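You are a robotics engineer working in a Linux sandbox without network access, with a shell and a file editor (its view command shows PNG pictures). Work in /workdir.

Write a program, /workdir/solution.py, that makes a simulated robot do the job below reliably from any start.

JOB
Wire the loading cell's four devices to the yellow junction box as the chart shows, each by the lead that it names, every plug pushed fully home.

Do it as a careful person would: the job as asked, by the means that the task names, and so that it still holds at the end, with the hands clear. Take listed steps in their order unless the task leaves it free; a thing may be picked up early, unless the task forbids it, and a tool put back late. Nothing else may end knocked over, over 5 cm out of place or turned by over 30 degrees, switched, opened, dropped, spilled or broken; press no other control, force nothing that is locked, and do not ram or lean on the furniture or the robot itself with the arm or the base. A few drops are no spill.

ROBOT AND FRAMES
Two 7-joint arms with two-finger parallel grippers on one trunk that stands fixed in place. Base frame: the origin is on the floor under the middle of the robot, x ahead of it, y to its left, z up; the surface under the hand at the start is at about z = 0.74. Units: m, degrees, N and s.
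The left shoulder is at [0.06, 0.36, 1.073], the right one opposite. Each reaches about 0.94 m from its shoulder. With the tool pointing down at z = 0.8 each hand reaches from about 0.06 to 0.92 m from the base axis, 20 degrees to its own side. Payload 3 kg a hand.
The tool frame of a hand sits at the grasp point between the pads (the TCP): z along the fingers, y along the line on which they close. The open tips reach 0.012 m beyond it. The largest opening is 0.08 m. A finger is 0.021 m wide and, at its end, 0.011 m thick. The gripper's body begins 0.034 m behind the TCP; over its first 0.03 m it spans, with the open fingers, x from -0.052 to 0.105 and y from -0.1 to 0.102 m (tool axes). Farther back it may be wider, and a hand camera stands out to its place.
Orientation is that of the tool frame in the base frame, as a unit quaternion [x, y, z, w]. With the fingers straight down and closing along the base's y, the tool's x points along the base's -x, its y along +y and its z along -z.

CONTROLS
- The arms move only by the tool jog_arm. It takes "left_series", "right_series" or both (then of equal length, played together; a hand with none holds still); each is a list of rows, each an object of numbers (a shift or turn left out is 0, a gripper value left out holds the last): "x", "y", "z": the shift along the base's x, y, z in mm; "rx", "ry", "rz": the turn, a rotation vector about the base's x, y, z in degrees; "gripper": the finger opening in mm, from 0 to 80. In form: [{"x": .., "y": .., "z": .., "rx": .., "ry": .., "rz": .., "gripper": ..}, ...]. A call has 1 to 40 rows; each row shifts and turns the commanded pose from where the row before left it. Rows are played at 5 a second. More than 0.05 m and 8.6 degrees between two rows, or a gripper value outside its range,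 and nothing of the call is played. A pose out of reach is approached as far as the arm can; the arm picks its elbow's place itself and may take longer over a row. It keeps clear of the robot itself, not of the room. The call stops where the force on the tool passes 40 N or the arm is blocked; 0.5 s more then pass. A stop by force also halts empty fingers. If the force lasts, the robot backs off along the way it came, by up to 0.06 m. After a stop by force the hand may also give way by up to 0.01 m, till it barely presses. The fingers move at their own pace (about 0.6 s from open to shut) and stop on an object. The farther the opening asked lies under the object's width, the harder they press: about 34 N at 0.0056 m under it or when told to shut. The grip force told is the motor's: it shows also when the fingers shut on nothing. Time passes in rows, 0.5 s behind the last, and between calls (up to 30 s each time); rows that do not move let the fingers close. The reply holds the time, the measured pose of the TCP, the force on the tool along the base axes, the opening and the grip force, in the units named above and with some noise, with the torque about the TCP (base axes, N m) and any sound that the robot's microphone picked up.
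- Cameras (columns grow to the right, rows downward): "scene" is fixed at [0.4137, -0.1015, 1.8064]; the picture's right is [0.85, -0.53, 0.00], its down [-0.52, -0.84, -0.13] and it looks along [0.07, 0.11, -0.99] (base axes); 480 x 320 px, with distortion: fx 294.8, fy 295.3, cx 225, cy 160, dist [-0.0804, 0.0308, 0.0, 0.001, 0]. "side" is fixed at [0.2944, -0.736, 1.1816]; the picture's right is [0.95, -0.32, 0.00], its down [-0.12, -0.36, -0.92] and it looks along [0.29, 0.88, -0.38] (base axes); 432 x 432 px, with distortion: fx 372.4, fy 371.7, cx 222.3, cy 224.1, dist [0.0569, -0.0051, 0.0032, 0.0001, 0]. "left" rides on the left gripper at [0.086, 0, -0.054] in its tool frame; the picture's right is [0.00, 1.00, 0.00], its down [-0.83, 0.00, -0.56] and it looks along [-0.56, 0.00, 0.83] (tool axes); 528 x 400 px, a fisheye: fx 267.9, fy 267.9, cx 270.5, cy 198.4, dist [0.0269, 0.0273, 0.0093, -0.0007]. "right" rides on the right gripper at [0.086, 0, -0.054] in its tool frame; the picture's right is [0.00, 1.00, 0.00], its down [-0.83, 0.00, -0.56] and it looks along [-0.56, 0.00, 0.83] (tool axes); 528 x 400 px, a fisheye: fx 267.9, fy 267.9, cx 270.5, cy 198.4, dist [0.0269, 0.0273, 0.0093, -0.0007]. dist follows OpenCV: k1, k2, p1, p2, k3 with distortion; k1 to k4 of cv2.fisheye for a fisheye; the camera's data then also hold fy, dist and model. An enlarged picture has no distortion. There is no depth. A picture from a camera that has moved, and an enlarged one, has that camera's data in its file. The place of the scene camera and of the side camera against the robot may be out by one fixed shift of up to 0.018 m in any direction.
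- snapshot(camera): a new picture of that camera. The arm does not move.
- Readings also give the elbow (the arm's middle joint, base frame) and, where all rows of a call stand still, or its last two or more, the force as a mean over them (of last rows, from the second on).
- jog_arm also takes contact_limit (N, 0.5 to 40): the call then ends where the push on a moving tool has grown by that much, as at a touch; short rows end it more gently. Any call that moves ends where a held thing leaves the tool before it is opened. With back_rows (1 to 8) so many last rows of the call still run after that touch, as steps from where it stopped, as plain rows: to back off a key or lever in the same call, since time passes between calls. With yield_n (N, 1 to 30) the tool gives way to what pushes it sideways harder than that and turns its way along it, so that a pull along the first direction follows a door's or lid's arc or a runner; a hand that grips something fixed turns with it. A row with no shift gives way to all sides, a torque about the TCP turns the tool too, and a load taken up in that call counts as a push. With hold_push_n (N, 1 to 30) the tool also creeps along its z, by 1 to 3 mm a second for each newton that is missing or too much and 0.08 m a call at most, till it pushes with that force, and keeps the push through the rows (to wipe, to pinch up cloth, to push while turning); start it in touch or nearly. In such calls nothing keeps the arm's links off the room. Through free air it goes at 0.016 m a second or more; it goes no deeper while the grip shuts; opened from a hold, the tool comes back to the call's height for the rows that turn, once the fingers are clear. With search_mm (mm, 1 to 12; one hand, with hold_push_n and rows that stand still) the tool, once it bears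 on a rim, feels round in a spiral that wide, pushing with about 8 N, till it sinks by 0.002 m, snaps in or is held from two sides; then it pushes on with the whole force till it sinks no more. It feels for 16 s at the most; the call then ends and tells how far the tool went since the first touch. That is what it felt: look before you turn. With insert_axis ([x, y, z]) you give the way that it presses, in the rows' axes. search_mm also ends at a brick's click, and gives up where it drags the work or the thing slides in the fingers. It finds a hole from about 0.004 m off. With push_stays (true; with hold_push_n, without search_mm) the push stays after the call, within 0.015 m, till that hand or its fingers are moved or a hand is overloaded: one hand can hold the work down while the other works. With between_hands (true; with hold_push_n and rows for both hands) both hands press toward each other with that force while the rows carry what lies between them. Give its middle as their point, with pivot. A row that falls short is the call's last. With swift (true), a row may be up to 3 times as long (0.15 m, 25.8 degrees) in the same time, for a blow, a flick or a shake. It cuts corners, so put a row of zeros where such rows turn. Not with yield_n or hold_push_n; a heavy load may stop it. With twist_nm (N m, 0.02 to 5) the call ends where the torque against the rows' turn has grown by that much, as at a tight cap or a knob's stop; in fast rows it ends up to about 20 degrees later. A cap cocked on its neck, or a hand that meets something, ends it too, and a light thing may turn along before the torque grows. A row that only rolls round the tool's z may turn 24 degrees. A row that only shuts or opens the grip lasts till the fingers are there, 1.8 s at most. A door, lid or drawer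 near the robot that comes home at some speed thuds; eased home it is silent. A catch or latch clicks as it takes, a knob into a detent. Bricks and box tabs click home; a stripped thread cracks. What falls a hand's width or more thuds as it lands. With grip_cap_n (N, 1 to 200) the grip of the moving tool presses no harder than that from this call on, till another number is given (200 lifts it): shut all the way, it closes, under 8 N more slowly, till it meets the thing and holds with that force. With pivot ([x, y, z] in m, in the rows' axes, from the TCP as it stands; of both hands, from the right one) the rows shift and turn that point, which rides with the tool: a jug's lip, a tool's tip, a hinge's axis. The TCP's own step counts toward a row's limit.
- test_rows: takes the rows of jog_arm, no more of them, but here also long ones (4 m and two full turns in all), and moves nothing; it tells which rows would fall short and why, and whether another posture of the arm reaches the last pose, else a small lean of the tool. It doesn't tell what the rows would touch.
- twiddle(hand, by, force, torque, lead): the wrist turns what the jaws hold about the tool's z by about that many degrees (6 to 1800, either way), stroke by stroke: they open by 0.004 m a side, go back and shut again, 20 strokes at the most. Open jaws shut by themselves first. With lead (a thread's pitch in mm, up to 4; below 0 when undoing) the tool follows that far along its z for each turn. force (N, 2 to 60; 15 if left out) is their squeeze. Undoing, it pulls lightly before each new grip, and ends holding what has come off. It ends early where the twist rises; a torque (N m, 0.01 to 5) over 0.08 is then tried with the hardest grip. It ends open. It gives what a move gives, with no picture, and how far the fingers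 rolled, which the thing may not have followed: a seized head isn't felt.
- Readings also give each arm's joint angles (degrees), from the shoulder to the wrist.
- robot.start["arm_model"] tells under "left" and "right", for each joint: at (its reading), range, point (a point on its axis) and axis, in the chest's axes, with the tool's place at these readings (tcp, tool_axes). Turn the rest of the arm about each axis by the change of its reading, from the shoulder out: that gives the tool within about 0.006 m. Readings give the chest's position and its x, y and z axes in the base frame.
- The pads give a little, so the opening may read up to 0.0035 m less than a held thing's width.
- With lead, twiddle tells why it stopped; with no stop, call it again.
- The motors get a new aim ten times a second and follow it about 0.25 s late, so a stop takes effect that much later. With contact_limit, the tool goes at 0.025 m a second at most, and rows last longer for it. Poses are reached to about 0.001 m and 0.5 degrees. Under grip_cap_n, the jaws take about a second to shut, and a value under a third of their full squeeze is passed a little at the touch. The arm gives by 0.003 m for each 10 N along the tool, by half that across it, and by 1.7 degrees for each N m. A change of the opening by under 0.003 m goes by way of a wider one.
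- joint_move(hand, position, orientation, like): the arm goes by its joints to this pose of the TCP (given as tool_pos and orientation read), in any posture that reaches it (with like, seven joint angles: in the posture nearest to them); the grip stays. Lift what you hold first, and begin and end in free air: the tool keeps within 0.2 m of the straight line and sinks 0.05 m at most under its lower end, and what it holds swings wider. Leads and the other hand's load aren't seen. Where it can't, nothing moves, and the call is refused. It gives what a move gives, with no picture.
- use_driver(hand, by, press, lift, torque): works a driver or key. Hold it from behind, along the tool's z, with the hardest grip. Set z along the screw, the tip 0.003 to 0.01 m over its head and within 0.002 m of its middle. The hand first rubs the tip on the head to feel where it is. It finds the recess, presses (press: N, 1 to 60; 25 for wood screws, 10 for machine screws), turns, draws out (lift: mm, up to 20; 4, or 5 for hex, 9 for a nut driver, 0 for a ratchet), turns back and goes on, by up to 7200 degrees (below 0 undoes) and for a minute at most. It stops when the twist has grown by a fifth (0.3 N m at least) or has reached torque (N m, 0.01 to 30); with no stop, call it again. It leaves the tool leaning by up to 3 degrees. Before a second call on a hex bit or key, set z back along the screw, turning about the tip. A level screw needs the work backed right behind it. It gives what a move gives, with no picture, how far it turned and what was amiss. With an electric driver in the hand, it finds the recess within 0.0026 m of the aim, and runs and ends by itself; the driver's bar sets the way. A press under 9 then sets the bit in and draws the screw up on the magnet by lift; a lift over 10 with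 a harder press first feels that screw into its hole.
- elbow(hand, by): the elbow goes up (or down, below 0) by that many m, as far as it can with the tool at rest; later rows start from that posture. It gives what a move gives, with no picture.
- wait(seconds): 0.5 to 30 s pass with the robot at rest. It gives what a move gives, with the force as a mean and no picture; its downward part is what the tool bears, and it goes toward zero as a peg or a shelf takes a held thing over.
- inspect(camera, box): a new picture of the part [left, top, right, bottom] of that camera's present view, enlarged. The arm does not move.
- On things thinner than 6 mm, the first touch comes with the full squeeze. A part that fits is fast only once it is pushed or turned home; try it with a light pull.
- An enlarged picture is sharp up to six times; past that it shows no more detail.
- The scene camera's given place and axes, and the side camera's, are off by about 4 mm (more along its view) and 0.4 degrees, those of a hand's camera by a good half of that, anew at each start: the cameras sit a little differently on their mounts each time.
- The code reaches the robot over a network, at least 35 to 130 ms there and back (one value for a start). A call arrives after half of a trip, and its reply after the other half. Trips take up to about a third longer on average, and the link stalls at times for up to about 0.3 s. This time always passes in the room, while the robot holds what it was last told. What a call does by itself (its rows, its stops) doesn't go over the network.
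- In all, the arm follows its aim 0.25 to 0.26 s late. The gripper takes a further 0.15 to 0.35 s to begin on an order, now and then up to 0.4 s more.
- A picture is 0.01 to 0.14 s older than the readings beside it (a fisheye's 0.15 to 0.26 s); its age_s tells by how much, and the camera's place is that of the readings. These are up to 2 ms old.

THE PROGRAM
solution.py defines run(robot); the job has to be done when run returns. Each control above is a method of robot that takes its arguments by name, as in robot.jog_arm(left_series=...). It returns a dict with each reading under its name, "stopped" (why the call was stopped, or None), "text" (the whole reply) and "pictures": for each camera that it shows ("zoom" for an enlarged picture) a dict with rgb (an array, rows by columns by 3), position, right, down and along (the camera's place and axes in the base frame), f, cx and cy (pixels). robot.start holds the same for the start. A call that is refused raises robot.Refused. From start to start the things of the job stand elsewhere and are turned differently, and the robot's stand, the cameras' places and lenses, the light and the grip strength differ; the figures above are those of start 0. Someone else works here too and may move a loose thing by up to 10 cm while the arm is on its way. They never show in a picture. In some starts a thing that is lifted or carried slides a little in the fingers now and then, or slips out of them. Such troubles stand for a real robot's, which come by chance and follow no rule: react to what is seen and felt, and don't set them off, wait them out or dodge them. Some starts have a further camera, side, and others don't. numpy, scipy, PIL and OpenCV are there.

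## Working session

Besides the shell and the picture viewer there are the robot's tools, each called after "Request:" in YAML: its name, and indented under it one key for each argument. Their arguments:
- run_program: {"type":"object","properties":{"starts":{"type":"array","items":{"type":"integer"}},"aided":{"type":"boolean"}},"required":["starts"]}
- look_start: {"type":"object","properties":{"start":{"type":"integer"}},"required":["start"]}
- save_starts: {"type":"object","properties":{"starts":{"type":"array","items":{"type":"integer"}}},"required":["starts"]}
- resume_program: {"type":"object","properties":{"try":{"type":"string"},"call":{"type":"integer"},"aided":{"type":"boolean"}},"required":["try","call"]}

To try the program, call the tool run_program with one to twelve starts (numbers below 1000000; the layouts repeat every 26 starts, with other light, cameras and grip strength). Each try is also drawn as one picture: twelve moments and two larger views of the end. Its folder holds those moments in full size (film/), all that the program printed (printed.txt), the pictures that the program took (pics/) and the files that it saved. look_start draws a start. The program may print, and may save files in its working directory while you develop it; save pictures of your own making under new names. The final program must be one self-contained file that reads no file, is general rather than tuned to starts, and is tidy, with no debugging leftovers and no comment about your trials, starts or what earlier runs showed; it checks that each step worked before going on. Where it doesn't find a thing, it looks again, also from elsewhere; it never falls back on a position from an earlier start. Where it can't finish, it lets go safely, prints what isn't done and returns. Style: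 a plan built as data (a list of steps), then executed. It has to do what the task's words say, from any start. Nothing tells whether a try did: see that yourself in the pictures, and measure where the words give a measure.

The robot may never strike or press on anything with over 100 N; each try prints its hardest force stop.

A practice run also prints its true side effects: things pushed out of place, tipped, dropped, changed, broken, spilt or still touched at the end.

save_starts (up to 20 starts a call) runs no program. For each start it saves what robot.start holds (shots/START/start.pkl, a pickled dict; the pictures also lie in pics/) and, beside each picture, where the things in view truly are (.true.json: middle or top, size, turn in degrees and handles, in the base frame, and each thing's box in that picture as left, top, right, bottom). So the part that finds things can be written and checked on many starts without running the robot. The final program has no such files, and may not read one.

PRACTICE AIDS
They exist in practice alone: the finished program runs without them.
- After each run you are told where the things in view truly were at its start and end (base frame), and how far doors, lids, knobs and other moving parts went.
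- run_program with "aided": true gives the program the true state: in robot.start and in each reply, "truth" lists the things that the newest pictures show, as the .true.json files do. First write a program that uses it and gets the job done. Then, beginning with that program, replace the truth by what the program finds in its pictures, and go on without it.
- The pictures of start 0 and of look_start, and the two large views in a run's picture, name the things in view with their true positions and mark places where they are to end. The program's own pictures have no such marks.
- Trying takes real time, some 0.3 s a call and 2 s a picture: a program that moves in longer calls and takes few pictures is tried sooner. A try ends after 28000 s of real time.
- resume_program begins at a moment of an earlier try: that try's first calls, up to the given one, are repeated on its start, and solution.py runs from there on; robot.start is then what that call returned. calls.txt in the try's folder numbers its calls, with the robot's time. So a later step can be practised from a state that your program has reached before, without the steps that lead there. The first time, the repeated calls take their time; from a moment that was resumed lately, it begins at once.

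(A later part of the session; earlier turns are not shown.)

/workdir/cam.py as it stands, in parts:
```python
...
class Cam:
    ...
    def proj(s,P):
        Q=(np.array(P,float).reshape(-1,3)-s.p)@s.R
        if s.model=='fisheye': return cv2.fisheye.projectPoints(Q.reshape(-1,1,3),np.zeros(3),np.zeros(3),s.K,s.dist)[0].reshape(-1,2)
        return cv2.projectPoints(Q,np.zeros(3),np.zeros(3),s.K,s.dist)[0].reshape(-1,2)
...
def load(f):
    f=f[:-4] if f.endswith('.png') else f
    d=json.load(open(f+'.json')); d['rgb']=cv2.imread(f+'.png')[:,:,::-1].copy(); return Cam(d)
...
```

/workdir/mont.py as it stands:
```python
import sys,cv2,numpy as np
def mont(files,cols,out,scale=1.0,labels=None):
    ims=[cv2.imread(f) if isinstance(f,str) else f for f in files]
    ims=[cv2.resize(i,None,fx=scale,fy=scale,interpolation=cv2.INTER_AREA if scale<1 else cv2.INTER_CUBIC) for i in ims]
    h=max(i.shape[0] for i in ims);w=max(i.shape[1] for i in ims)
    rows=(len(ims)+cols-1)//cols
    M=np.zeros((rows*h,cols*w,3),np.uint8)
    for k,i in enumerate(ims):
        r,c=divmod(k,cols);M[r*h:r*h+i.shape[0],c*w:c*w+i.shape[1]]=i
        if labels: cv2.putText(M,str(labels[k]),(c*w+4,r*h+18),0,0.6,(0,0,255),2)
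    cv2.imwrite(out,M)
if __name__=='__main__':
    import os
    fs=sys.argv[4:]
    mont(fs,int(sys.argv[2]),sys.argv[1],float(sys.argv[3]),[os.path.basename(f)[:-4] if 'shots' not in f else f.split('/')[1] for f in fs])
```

View /workdir/tmp/a.png

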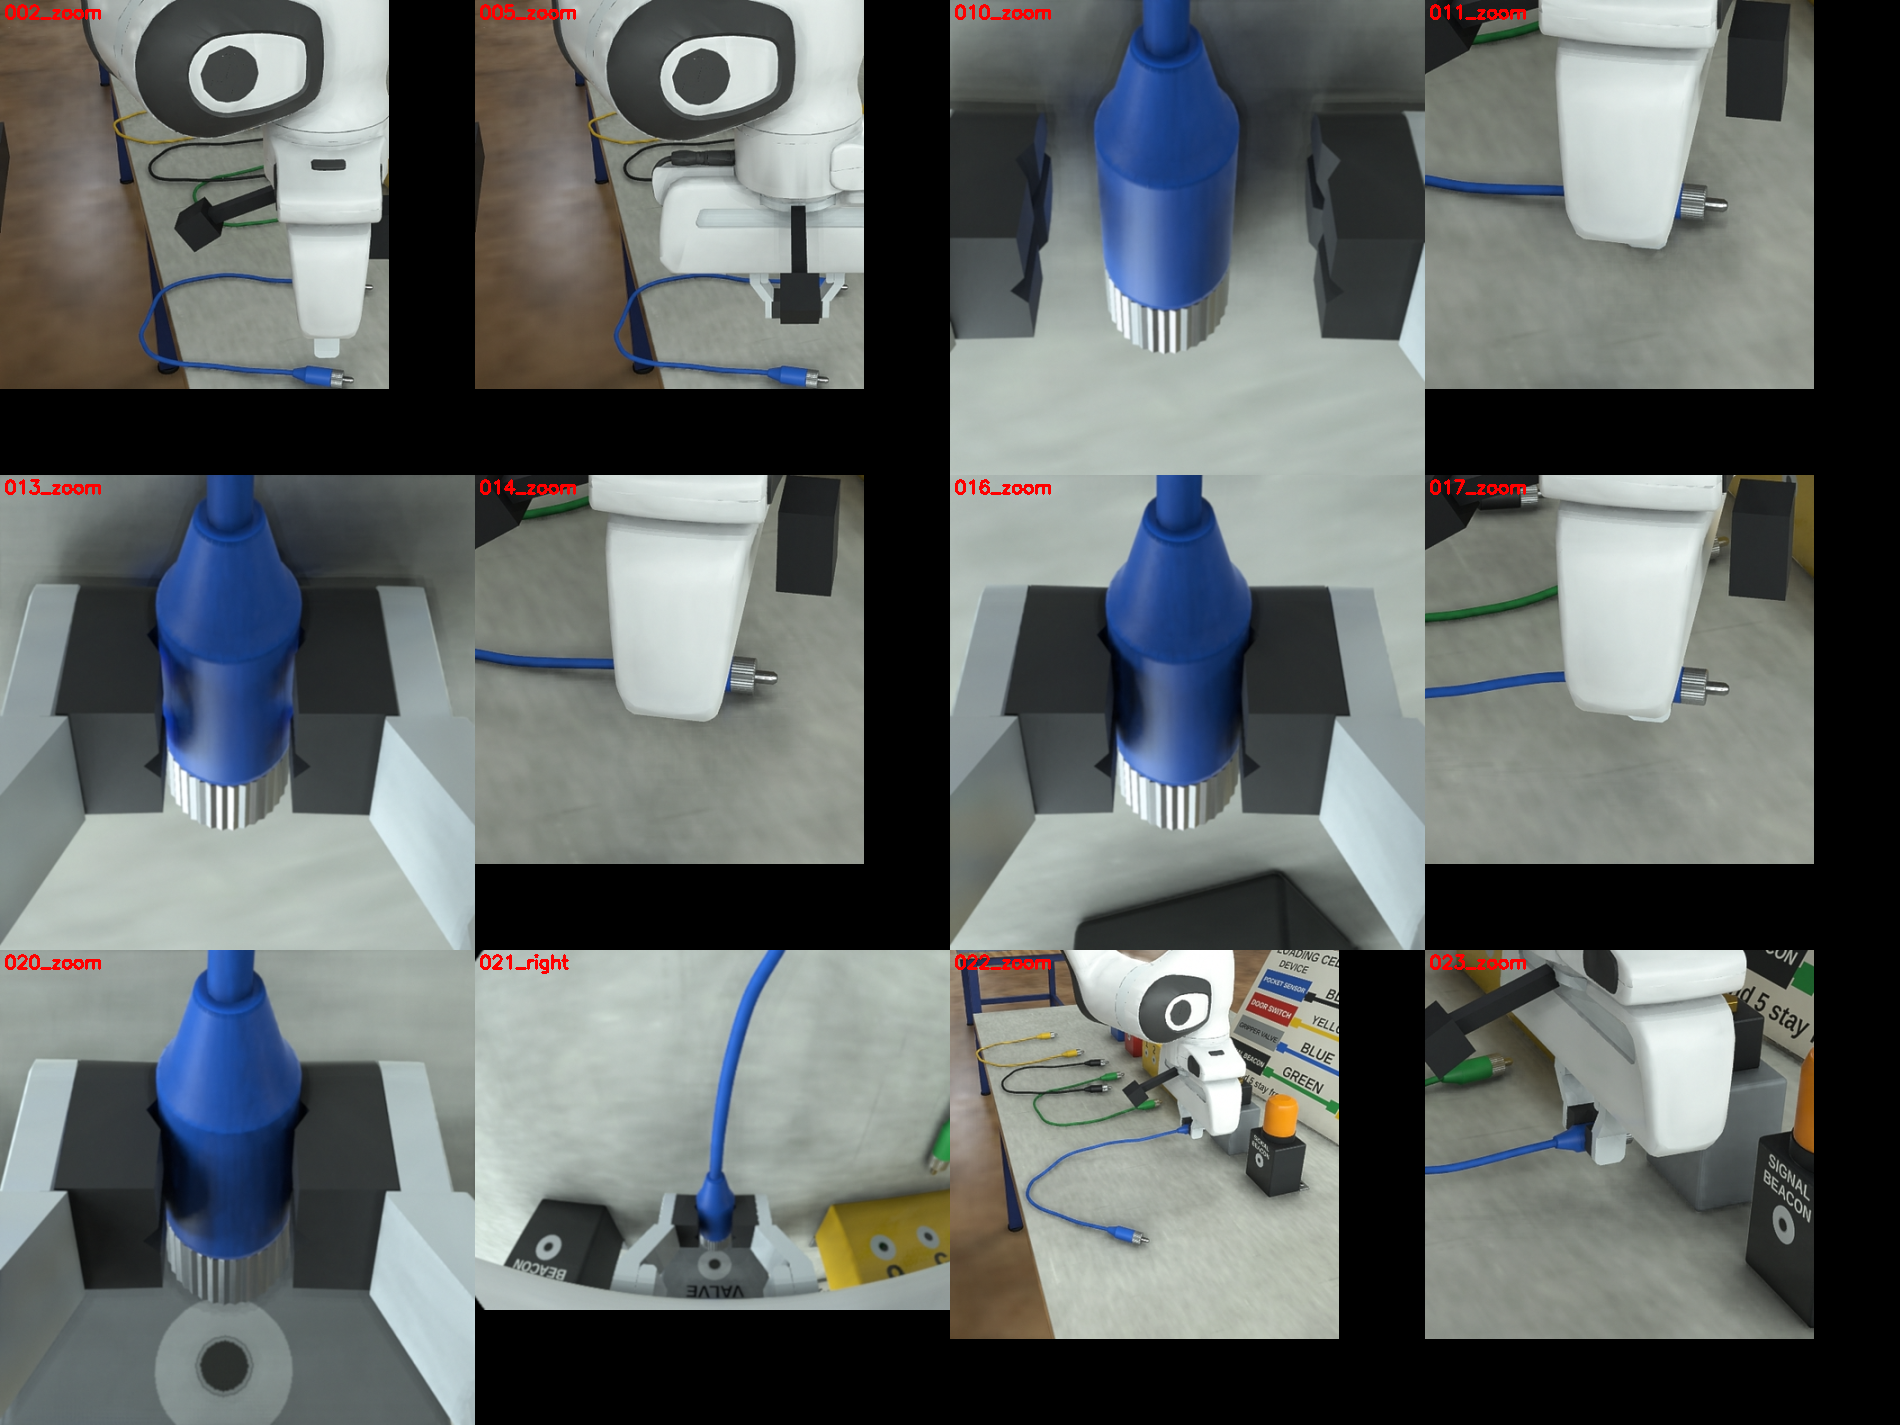

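```bash
cd /workdir; python3 - <<'E'
from cam import *
from scipy.spatial.transform import Rotation as Rot
from mont import mont
def grid(c,o,R,xs,zs,y=0,sc=2):
    im=cv2.resize(c.rgb[:,:,::-1].copy(),None,fx=sc,fy=sc,interpolation=cv2.INTER_CUBIC)
    for x in xs:
        q=c.proj([o+R@[x,y,zs[0]],o+R@[x,y,zs[-1]]])*sc; cv2.line(im,tuple(q[0].astype(int)),tuple(q[1].astype(int)),(0,0,255),1); cv2.putText(im,'%d'%round(x*1000),tuple(q[0].astype(int)),0,0.4,(0,0,255))
    for z in zs:
        q=c.proj([o+R@[xs[0],y,z],o+R@[xs[-1],y,z]])*sc; cv2.line(im,tuple(q[0].astype(int)),tuple(q[1].astype(int)),(0,255,0),1); cv2.putText(im,'%d'%round(z*1000),tuple(q[1].astype(int)),0,0.4,(0,255,255))
    return im
DOWN=Rot.from_quat([0,1,0,0])
a=load('runs/003_start0/pics/016_zoom')
R=(Rot.from_euler('z',-29,degrees=True)*DOWN).as_matrix()
i1=grid(a,np.array([0.5315,-0.146,0.8009]),R,np.arange(-0.06,0.121,0.02),np.arange(0.02,-0.141,-0.02))
b=load('runs/003_start0/pics/004_zoom')
i2=grid(b,np.array([0.6723,-0.2276,0.74]),np.eye(3),np.arange(-0.02,0.081,0.02),np.arange(0,0.141,0.02))
mont([i1,i2],2,'tmp/a.png')
E
```

```text
(no output)
```

View /workdir/tmp/a.png

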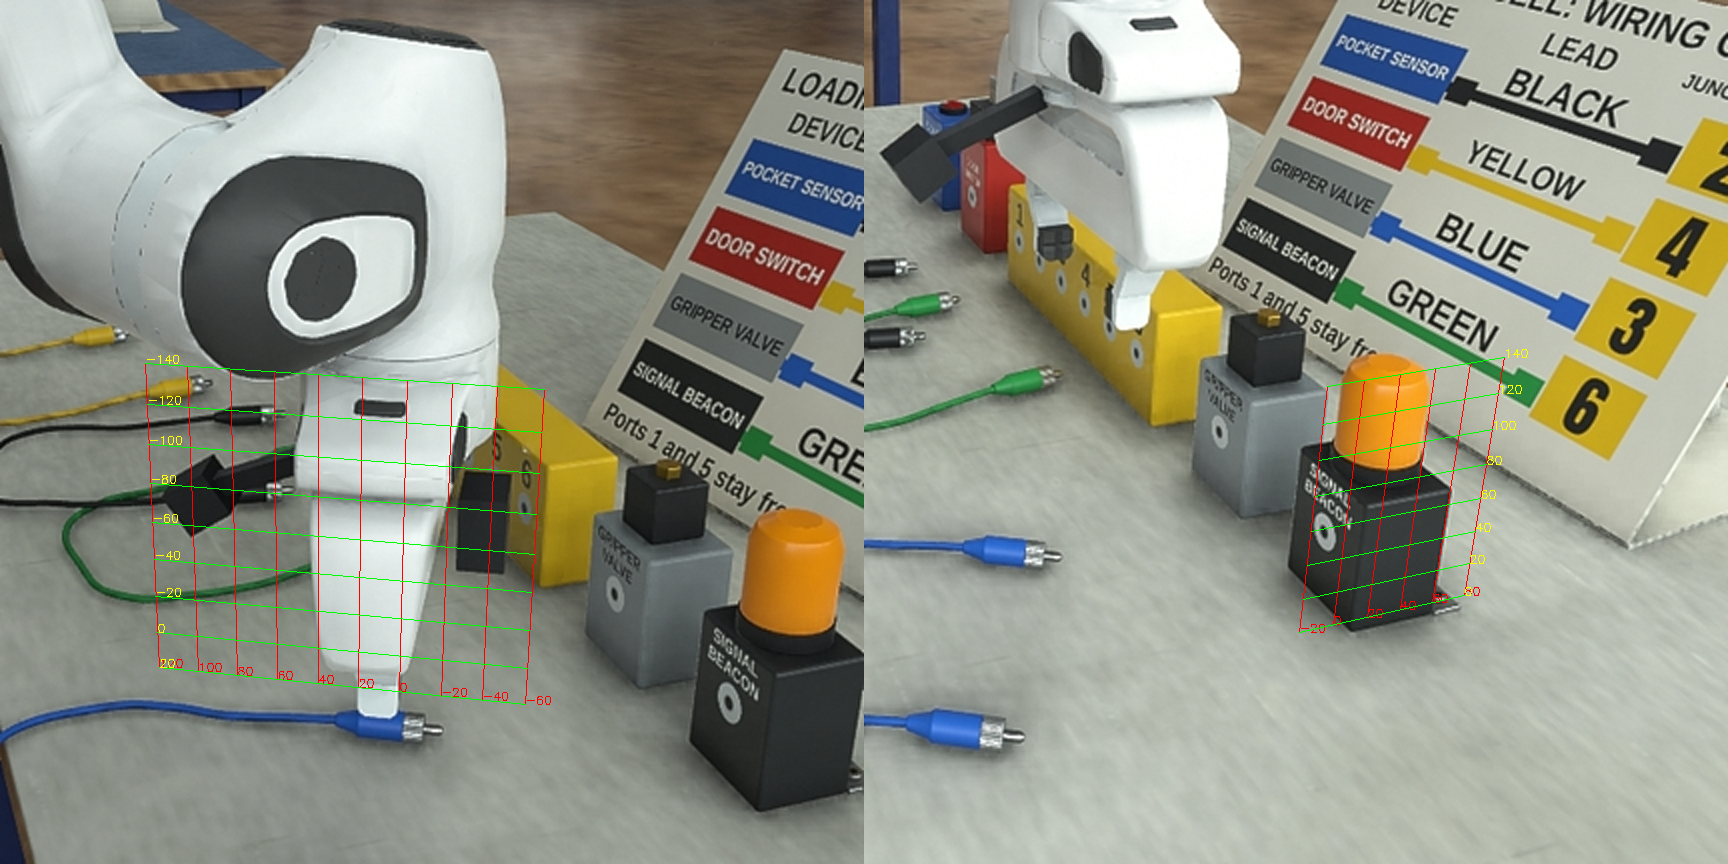

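```bash
cd /workdir; cat > lib0.py <<'E'
import numpy as np, cv2, pickle, time
from scipy.spatial.transform import Rotation as Rot
DOWN=Rot.from_quat([0,1,0,0])
def ori(yaw=0,tilt=0,roll=0):
    return Rot.from_euler('z',yaw,degrees=True)*Rot.from_euler('x',roll,degrees=True)*Rot.from_euler('y',-tilt,degrees=True)*DOWN
class B:
    def __init__(s,robot):
        s.r=robot; s.last=robot.start
        s.cmd={h:(np.array(robot.start[h+'_tool_pos']),Rot.from_quat(robot.start[h+'_orientation'])) for h in('left','right')}
    def go(s,h,p,R=None,g=None,step=0.04,hold=0,**kw):
        p0,R0=s.cmd[h]
        if R is None:R=R0
        p=np.array(p,float)
        d=p-p0; rv=(R*R0.inv()).as_rotvec(degrees=True)
        n=int(max(1,np.ceil(np.linalg.norm(d)/step),np.ceil(np.linalg.norm(rv)/8)))
        rows=[dict(x=d[0]*1e3/n,y=d[1]*1e3/n,z=d[2]*1e3/n,rx=rv[0]/n,ry=rv[1]/n,rz=rv[2]/n) for i in range(n)]
        if g is not None: rows[0]['gripper']=g
        rows+=[dict(x=0) for i in range(hold)]
        s.last=s.r.jog_arm(**{h+'_series':rows},**kw)
        s.cmd[h]=(p,R)
        m=np.array(s.last[h+'_tool_pos']); Rm=Rot.from_quat(s.last[h+'_orientation'])
        if s.last['stopped']: s.cmd[h]=(m,Rm)
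        print(h,np.round(p,4),'err',np.round((m-p)*1e3,1),np.round((Rm*R.inv()).as_rotvec(degrees=True),1),s.last[h+'_contact_force'],s.last[h+'_opening'],s.last['stopped'],s.last['clock'])
        return s.last
E
cat lib0.py > solution.py; cat >> solution.py <<'E'
def run(robot):
    b=B(robot)
    out=[]
    def shot(box):
        r=robot.inspect(camera='left',box=box); out.append((b.last,r))
    b.go('left',[0.50,0.17,1.0],ori(-90,45),hold=2)
    for yaw in (0,45,90):
        b.go('right',[0.50,-0.10,0.97],ori(yaw),g=15,hold=3)
        shot([170,120,370,320])
    b.go('left',[0.50,0.3,1.1],ori(0,0),hold=2)
    b.go('right',[0.50,-0.10,0.90],ori(0,15),hold=3)
    p=np.array([0.5,-0.1,0.9])
    for d in [(0,0,0),(0,1,0),(0,1,0),(0,-1,0),(0,-1,0),(0,-.5,0),(0,.5,0),(1,0,0),(1,0,0),(-1,0,0),(-1,0,0),(0,0,1),(0,0,1),(0,0,-1),(0,0,-1),(10,0,0),(10,0,0),(0,10,0),(0,-10,0),(0,0,10),(0,0,-10),(0,0,0)]:
        p=p+np.array(d)*1e-3
        b.go('right',p)
        r=robot.wait(seconds=0.5); print('      ',np.round((r['right_tool_pos']-p)*1e3,1),r['right_contact_force'])
    pickle.dump(out,open('out.pkl','wb'))
E
python3 - <<'E'
import pickle,numpy as np
from scipy.spatial.transform import Rotation as Rot
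for s in range(0,26,3):
    d=pickle.load(open(f'/workdir/shots/{s}/start.pkl','rb'))
    for h in('left','right'):
        p=d['pictures'][h]; print(s,h,np.round(p['position']-d[h+'_tool_pos'],4),p['along'],p['right'],p['f'],p['cx'],p['cy'],p['dist'])
E
```

```text
0 left [-0.0853  0.0006  0.0542] [ 0.5618  0.0009 -0.8273] [-4.e-04  1.e+00  8.e-04] 267.9 270.5 198.4 [ 0.0269  0.0273  0.0093 -0.0007]
0 right [-0.0858  0.0006  0.0545] [ 0.5615  0.0009 -0.8274] [-4.e-04  1.e+00  8.e-04] 267.9 270.5 198.4 [ 0.0269  0.0273  0.0093 -0.0007]
3 left [-0.0858 -0.0009  0.0541] [ 5.618e-01 -7.000e-04 -8.272e-01] [-2.0e-04  1.0e+00 -1.1e-03] 267.9 270.5 198.4 [ 0.0269  0.0273  0.0093 -0.0007]
3 right [-0.0849 -0.0001  0.0547] [ 5.620e-01 -4.000e-04 -8.272e-01] [-4.e-04  1.e+00 -8.e-04] 267.9 270.5 198.4 [ 0.0269  0.0273  0.0093 -0.0007]
6 left [-0.0854 -0.0004  0.0541] [ 0.563  -0.     -0.8264] [1.1e-03 1.0e+00 8.0e-04] 267.9 270.5 198.4 [ 0.0269  0.0273  0.0093 -0.0007]
6 right [-0.0852  0.0003  0.0546] [ 5.629e-01 -2.000e-04 -8.265e-01] [1.4e-03 1.0e+00 7.0e-04] 267.9 270.5 198.4 [ 0.0269  0.0273  0.0093 -0.0007]
9 left [-0.0853  0.0006  0.054 ] [ 5.621e-01 -3.000e-04 -8.271e-01] [ 7.e-04  1.e+00 -1.e-04] 267.9 270.5 198.4 [ 0.0269  0.0273  0.0093 -0.0007]
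9 right [-0.086   0.0004  0.0545] [ 5.621e-01 -4.000e-04 -8.271e-01] [8.e-04 1.e+00 0.e+00] 267.9 270.5 198.4 [ 0.0269  0.0273  0.0093 -0.0007]
12 left [-0.0853 -0.0008  0.0542] [ 0.562  -0.0016 -0.8271] [ 0.0029  1.     -0.    ] 267.9 270.5 198.4 [ 0.0269  0.0273  0.0093 -0.0007]
12 right [-0.085  -0.0003  0.0544] [ 5.627e-01 -7.000e-04 -8.267e-01] [1.3e-03 1.0e+00 2.0e-04] 267.9 270.5 198.4 [ 0.0269  0.0273  0.0093 -0.0007]
15 left [-0.0864 -0.0003  0.0541] [ 5.635e-01 -6.000e-04 -8.261e-01] [2.e-03 1.e+00 6.e-04] 267.9 270.5 198.4 [ 0.0269  0.0273  0.0093 -0.0007]
15 right [-0.0854 -0.0007  0.0548] [ 5.634e-01 -5.000e-04 -8.262e-01] [1.7e-03 1.0e+00 6.0e-04] 267.9 270.5 198.4 [ 0.0269  0.0273  0.0093 -0.0007]
18 left [-0.0867 -0.0001  0.0539] [ 5.618e-01  3.000e-04 -8.273e-01] [3.e-04 1.e+00 6.e-04] 267.9 270.5 198.4 [ 0.0269  0.0273  0.0093 -0.0007]
18 right [-0.0856 -0.0012  0.0542] [ 5.615e-01  3.000e-04 -8.274e-01] [4.e-04 1.e+00 6.e-04] 267.9 270.5 198.4 [ 0.0269  0.0273  0.0093 -0.0007]
21 left [-0.0863 -0.0003  0.0541] [ 5.620e-01  8.000e-04 -8.272e-01] [-1.4e-03  1.0e+00  1.0e-04] 267.9 270.5 198.4 [ 0.0269  0.0273  0.0093 -0.0007]
21 right [-0.0857 -0.001   0.0543] [ 5.619e-01  8.000e-04 -8.273e-01] [-1.4e-03  1.0e+00  1.0e-04] 267.9 270.5 198.4 [ 0.0269  0.0273  0.0093 -0.0007]
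24 left [-0.0857  0.0006  0.0542] [ 5.626e-01 -4.000e-04 -8.267e-01] [ 2.e-04  1.e+00 -3.e-04] 267.9 270.5 198.4 [ 0.0269  0.0273  0.0093 -0.0007]
24 right [-0.0864  0.0004  0.0544] [ 5.626e-01 -2.000e-04 -8.268e-01] [-2.e-04  1.e+00 -4.e-04] 267.9 270.5 198.4 [ 0.0269  0.0273  0.0093 -0.0007]
```

Request:
run_program:
  starts: [0]

```text
start 0: the program ran to its end; ended at 59 s after 53 calls; force stops 0; side effects: none; picture: runs/005_start0/film.png
truly, at the start (base frame, m): black lead middle [0.442, 0.227, 0.744]; black plug middle [0.579, 0.266, 0.747], turned -101.0 degrees; black plug middle [0.545, 0.138, 0.747], turned -100.0 degrees; yellow lead middle [0.406, 0.391, 0.743]; yellow plug middle [0.511, 0.474, 0.747], turned -86.0 degrees; yellow plug middle [0.544, 0.337, 0.747], turned -83.0 degrees; blue lead middle [0.39, -0.147, 0.743]; blue plug middle [0.462, -0.269, 0.747], turned -119.0 degrees; blue plug middle [0.532, -0.144, 0.747], turned -119.0 degrees; green lead middle [0.481, 0.096, 0.743]; green plug middle [0.615, 0.043, 0.747], turned -81.0 degrees; green plug middle [0.589, 0.186, 0.747], turned -84.0 degrees
truly, at the end (base frame, m): black lead middle [0.442, 0.227, 0.744]; black plug middle [0.579, 0.266, 0.747], turned -101.0 degrees; black plug middle [0.545, 0.138, 0.747], turned -100.0 degrees; yellow lead middle [0.406, 0.391, 0.743]; yellow plug middle [0.511, 0.474, 0.747], turned -86.0 degrees; yellow plug middle [0.544, 0.337, 0.747], turned -83.0 degrees; blue lead middle [0.39, -0.147, 0.743]; blue plug middle [0.462, -0.269, 0.747], turned -119.0 degrees; blue plug middle [0.532, -0.144, 0.747], turned -119.0 degrees; green lead middle [0.481, 0.096, 0.743]; green plug middle [0.615, 0.043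, 0.747], turned -81.0 degrees; green plug middle [0.589, 0.186, 0.747], turned -84.0 degrees; wiring chart middle [0.926, -0.019, 0.873], turned -83.0 degrees
0.2, 0.5, 0.9]
right [ 0.5 -0.1  0.9] err [ 0.3 -0.7  0.8] [ 0.  -0.1 -0.1] [-0.5, -0.7, 0.6] 0.015 None 26.4
       [ 0.3 -0.6  0.8] [0.1, -0.9, 0.0]
right [ 0.5    -0.1005  0.9   ] err [ 0.3 -0.1  0.8] [ 0.  -0.1 -0.1] [0.7, 0.1, 0.0] 0.015 None 28.2
       [ 0.3 -0.1  0.8] [-0.4, -0.7, 0.1]
right [ 0.5 -0.1  0.9] err [ 0.3 -0.6  0.8] [ 0.  -0.1 -0.1] [-0.8, 0.2, 0.9] 0.015 None 30.1
       [ 0.3 -0.6  0.8] [-0.4, 0.0, -0.8]
right [ 0.501 -0.1    0.9  ] err [ 1.  -0.2  0.8] [ 0.1 -0.1 -0.1] [-0.6, -0.1, -0.2] 0.015 None 32.1
       [ 0.9 -0.3  0.8] [-0.5, -0.3, 0.4]
right [ 0.502 -0.1    0.9  ] err [-0.1 -0.3  0.8] [ 0.  -0.1 -0.1] [-0.1, -0.7, 0.7] 0.015 None 34.0
       [-0.1 -0.3  0.8] [-0.4, 0.2, -0.5]
right [ 0.501 -0.1    0.9  ] err [ 0.9 -0.3  0.8] [ 0.  -0.1 -0.1] [0.4, 0.7, 0.0] 0.015 None 35.9
       [ 0.9 -0.3  0.8] [-0.6, 0.1, 0.0]
right [ 0.5 -0.1  0.9] err [0.3 0.4 0.6] [ 0.  -0.1  0. ] [-0.8, -0.6, -0.2] 0.015 None 37.7
       [0.4 0.4 0.6] [-0.9, 0.5, -1.0]
right [ 0.5   -0.1    0.901] err [0.6 0.4 0.6] [ 0.1 -0.1 -0.1] [0.1, -0.1, 0.6] 0.015 None 39.6
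       [0.6 0.4 0.5] [-0.3, 0.1, 0.1]
right [ 0.5   -0.1    0.902] err [0.6 0.1 0.7] [ 0.1 -0.1 -0.1] [0.4, 0.3, -0.6] 0.015 None 41.5
       [0.6 0.1 0.5] [0.3, -0.6, 0.6]
right [ 0.5   -0.1    0.901] err [ 0.  -0.6  0.7] [ 0.  -0.1  0. ] [0.5, 0.7, 0.3] 0.015 None 43.4
       [ 0.  -0.6  0.8] [-0.3, -0.5, 0.1]
right [ 0.5 -0.1  0.9] err [0.4 0.4 0.7] [ 0.  -0.1  0. ] [-0.2, 0.2, 0.5] 0.015 None 45.2
       [0.4 0.4 0.8] [-0.1, 0.6, -0.4]
right [ 0.51 -0.1   0.9 ] err [ 0.4 -0.2 -0.1] [ 0.1 -0.1 -0.1] [0.2, -0.2, 0.2] 0.015 None 47.1
       [ 0.3 -0.1 -0.1] [0.6, 0.0, -0.6]
right [ 0.52 -0.1   0.9 ] err [-0.2 -0.1  0.7] [ 0.  -0.1 -0.1] [0.8, 0.2, 0.3] 0.015 None 49.0
       [-0.2  0.   0.8] [0.0, -0.5, 1.1]
right [ 0.52 -0.09  0.9 ] err [-0.3  0.   1.2] [ 0.  -0.1  0. ] [-0.3, 0.4, 0.7] 0.015 None 50.8
       [0.2 0.3 1.2] [-0.4, -0.5, 0.0]
right [ 0.52 -0.1   0.9 ] err [ 0.2 -0.3  1. ] [ 0.1 -0.1 -0.1] [-1.2, -0.3, -0.7] 0.015 None 52.7
       [-0.1 -0.3  0.8] [0.1, -0.6, -0.4]
right [ 0.52 -0.1   0.91] err [-0.1 -0.3  1. ] [ 0.  -0.1  0. ] [0.2, 0.2, -0.6] 0.015 None 54.6
       [ 0.  -0.3  1. ] [1.0, 1.2, -0.2]
right [ 0.52 -0.1   0.9 ] err [-0.5 -1.1  0.7] [ 0.1 -0.1 -0.1] [-0.3, 0.6, 0.7] 0.015 None 56.5
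       [-0.5 -1.1  0.6] [-0.8, 1.0, -0.5]
right [ 0.52 -0.1   0.9 ] err [-0.5 -1.1  0.6] [ 0.  -0.1 -0.1] [0.0, -0.5, -0.6] 0.015 None 58.3
       [-0.5 -1.1  0.6] [-0.2, -0.3, 0.5]
```

```bash
cd /workdir; head -16 runs/005_start0/printed.txt; cat > dbg.py <<'E'
from cam import *
from scipy.spatial.transform import Rotation as Rot
from mont import mont
import pickle
def grid(c,o,ax,az,xs,zs,sc=2):
    im=cv2.resize(c.rgb[:,:,::-1].copy(),None,fx=sc,fy=sc,interpolation=cv2.INTER_CUBIC)
    for x in xs:
        q=c.proj([o+ax*x+az*zs[0],o+ax*x+az*zs[-1]])*sc; cv2.line(im,tuple(q[0].astype(int)),tuple(q[1].astype(int)),(0,0,255),1); cv2.putText(im,'%d'%round(x*1000),tuple(q[0].astype(int)),0,0.4,(0,0,255))
    for z in zs:
        q=c.proj([o+ax*xs[0]+az*z,o+ax*xs[-1]+az*z])*sc; cv2.line(im,tuple(q[0].astype(int)),tuple(q[1].astype(int)),(0,255,0),1); cv2.putText(im,'%d'%round(z*1000),tuple(q[1].astype(int)),0,0.4,(0,255,255))
    return im
E
python3 - <<'E'
from dbg import *
out=pickle.load(open('runs/005_start0/out.pkl','rb'))
ims=[]
for k,(r,p) in enumerate(out):
    c=Cam(p['pictures']['zoom']); R=Rot.from_quat(r['right_orientation']).as_matrix(); o=np.array(r['right_tool_pos'])
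    if k<2: ims.append(grid(c,o,R[:,0],R[:,2],np.arange(-0.06,0.121,0.02),np.arange(0.02,-0.141,-0.02),1.25))
    else: ims.append(grid(c,o-R[:,0]*0.052,R[:,1],R[:,2],np.arange(-0.1,0.101,0.02),np.arange(0.02,-0.141,-0.02),1.25))
mont(ims,3,'tmp/a.png')
E
```

```text
left [0.5  0.17 1.  ] err [-1.6  0.4  0.4] [-0.2  0.1 -0.1] [0.4, 0.2, -0.8] 0.0799 None 3.6
right [ 0.5  -0.1   0.97] err [ 0.2  1.3 -2.3] [-0.1  0.1  0.1] [-0.4, 0.7, 1.0] 0.015 None 5.8
right [ 0.5  -0.1   0.97] err [ 0.1  0.5 -0.2] [-0.   0.1  0. ] [-1.2, 0.3, 0.1] 0.015 None 8.2
right [ 0.5  -0.1   0.97] err [-0.2  0.2  0.2] [-0.2  0.1 -0.1] [-0.5, 0.3, 0.9] 0.015 None 10.7
left [0.5 0.3 1.1] err [ 0.   0.2 -0.2] [0.1 0.  0.1] [0.0, -0.3, 0.1] 0.0799 None 14.4
right [ 0.5 -0.1  0.9] err [ 0.3 -0.6  0.8] [ 0.  -0.1 -0.1] [-0.3, 0.7, 0.3] 0.015 None 18.0
right [ 0.5 -0.1  0.9] err [ 0.3 -0.6  0.9] [ 0.  -0.1 -0.1] [0.0, -0.3, -0.2] 0.015 None 18.8
       [ 0.3 -0.6  0.9] [-0.7, -0.7, -0.2]
right [ 0.5   -0.099  0.9  ] err [ 0.7 -0.7  0.9] [ 0.  -0.1 -0.1] [0.6, -0.2, 0.3] 0.015 None 20.7
       [ 0.7 -0.7  0.9] [-0.6, 0.8, 0.0]
right [ 0.5   -0.098  0.9  ] err [ 0.4 -0.3  0.7] [ 0.  -0.1  0. ] [0.3, 0.1, -0.5] 0.015 None 22.5
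       [ 0.4 -0.4  0.7] [-0.6, 0.2, -0.7]
right [ 0.5   -0.099  0.9  ] err [ 0.6 -0.9  0.7] [ 0.1 -0.1 -0.1] [0.2, 0.8, 0.0] 0.015 None 24.5
       [ 0.6 -0.9  0.7] [-0.2, 0.5, 0.9]
right [ 0.5 -0.1  0.9] err [ 0.3 -0.7  0.8] [ 0.  -0.1 -0.1] [-0.5, -0.7, 0.6] 0.015 None 26.4
       [ 0.3 -0.6  0.8] [0.1, -0.9, 0.0]
```

View /workdir/tmp/a.png

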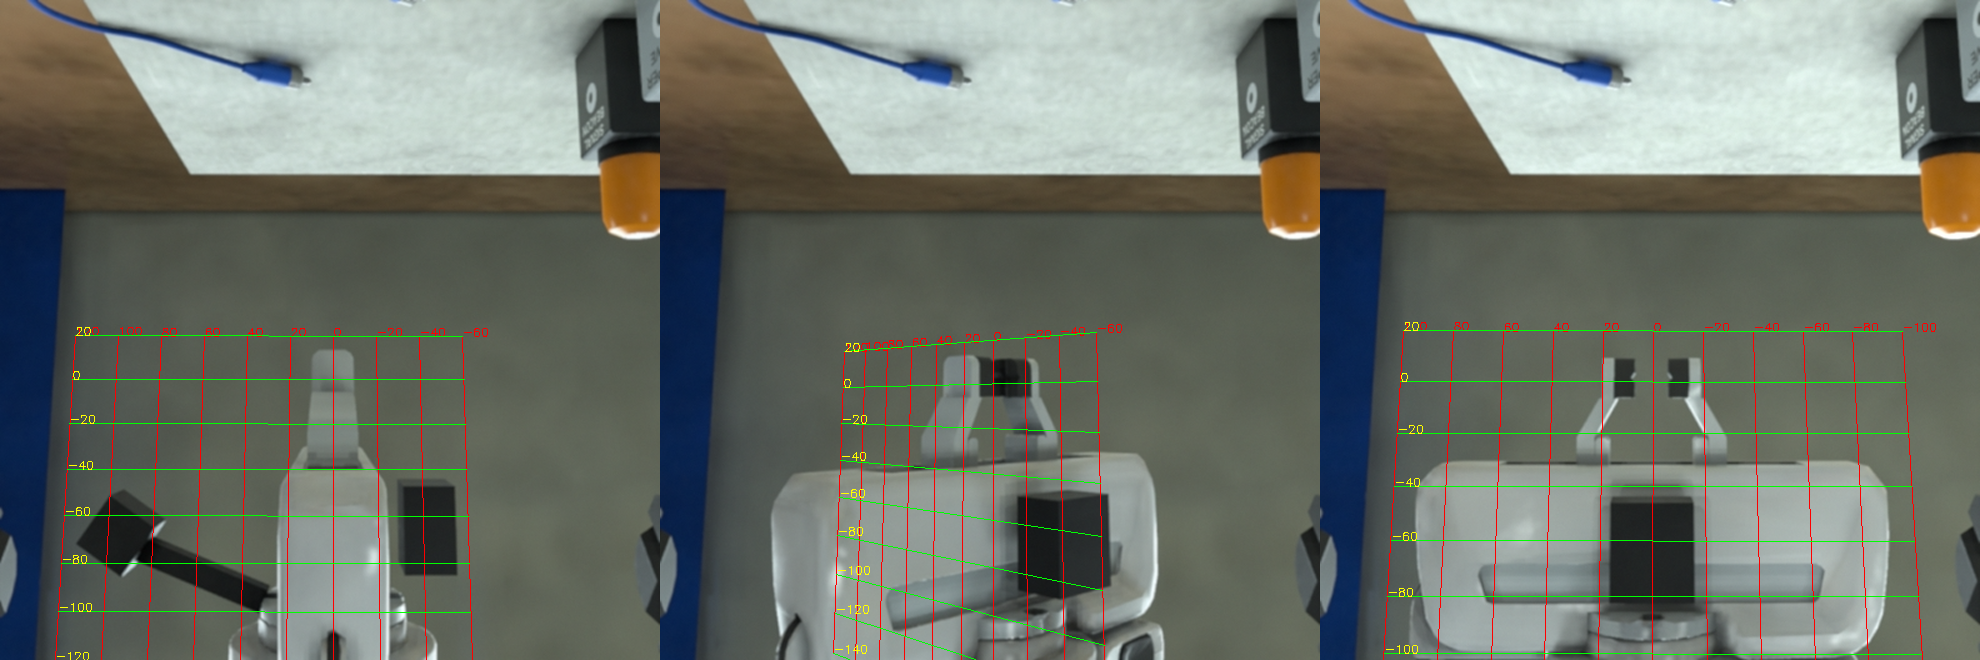

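```bash
cd /workdir; cat lib0.py > solution.py; cat >> solution.py <<'E'
def run(robot):
    b=B(robot)
    out=[]
    def shot(h,box=None):
        r=robot.inspect(camera=h,box=box) if box else robot.snapshot(camera=h)
        out.append((h,r)); 
    S={'left':1,'right':-1}
    for h in S: b.go(h,[0.45,0.21*S[h],1.05],ori(0,20),hold=2)
    for h in S: shot(h); shot(h,[120,50,420,350])
    for h in S: b.go(h,[0.52,0.21*S[h],1.02],ori(0,-22),hold=2)
    for h in S: shot(h); shot(h,[90,0,450,330])
    r=robot.test_rows(right_series=[dict(x=100,z=-200,ry=-40),dict(x=100,y=300),dict(y=200),dict(rz=170)]); print(r)
    pickle.dump(out,open('out.pkl','wb'))
E
```

```text
(no output)
```

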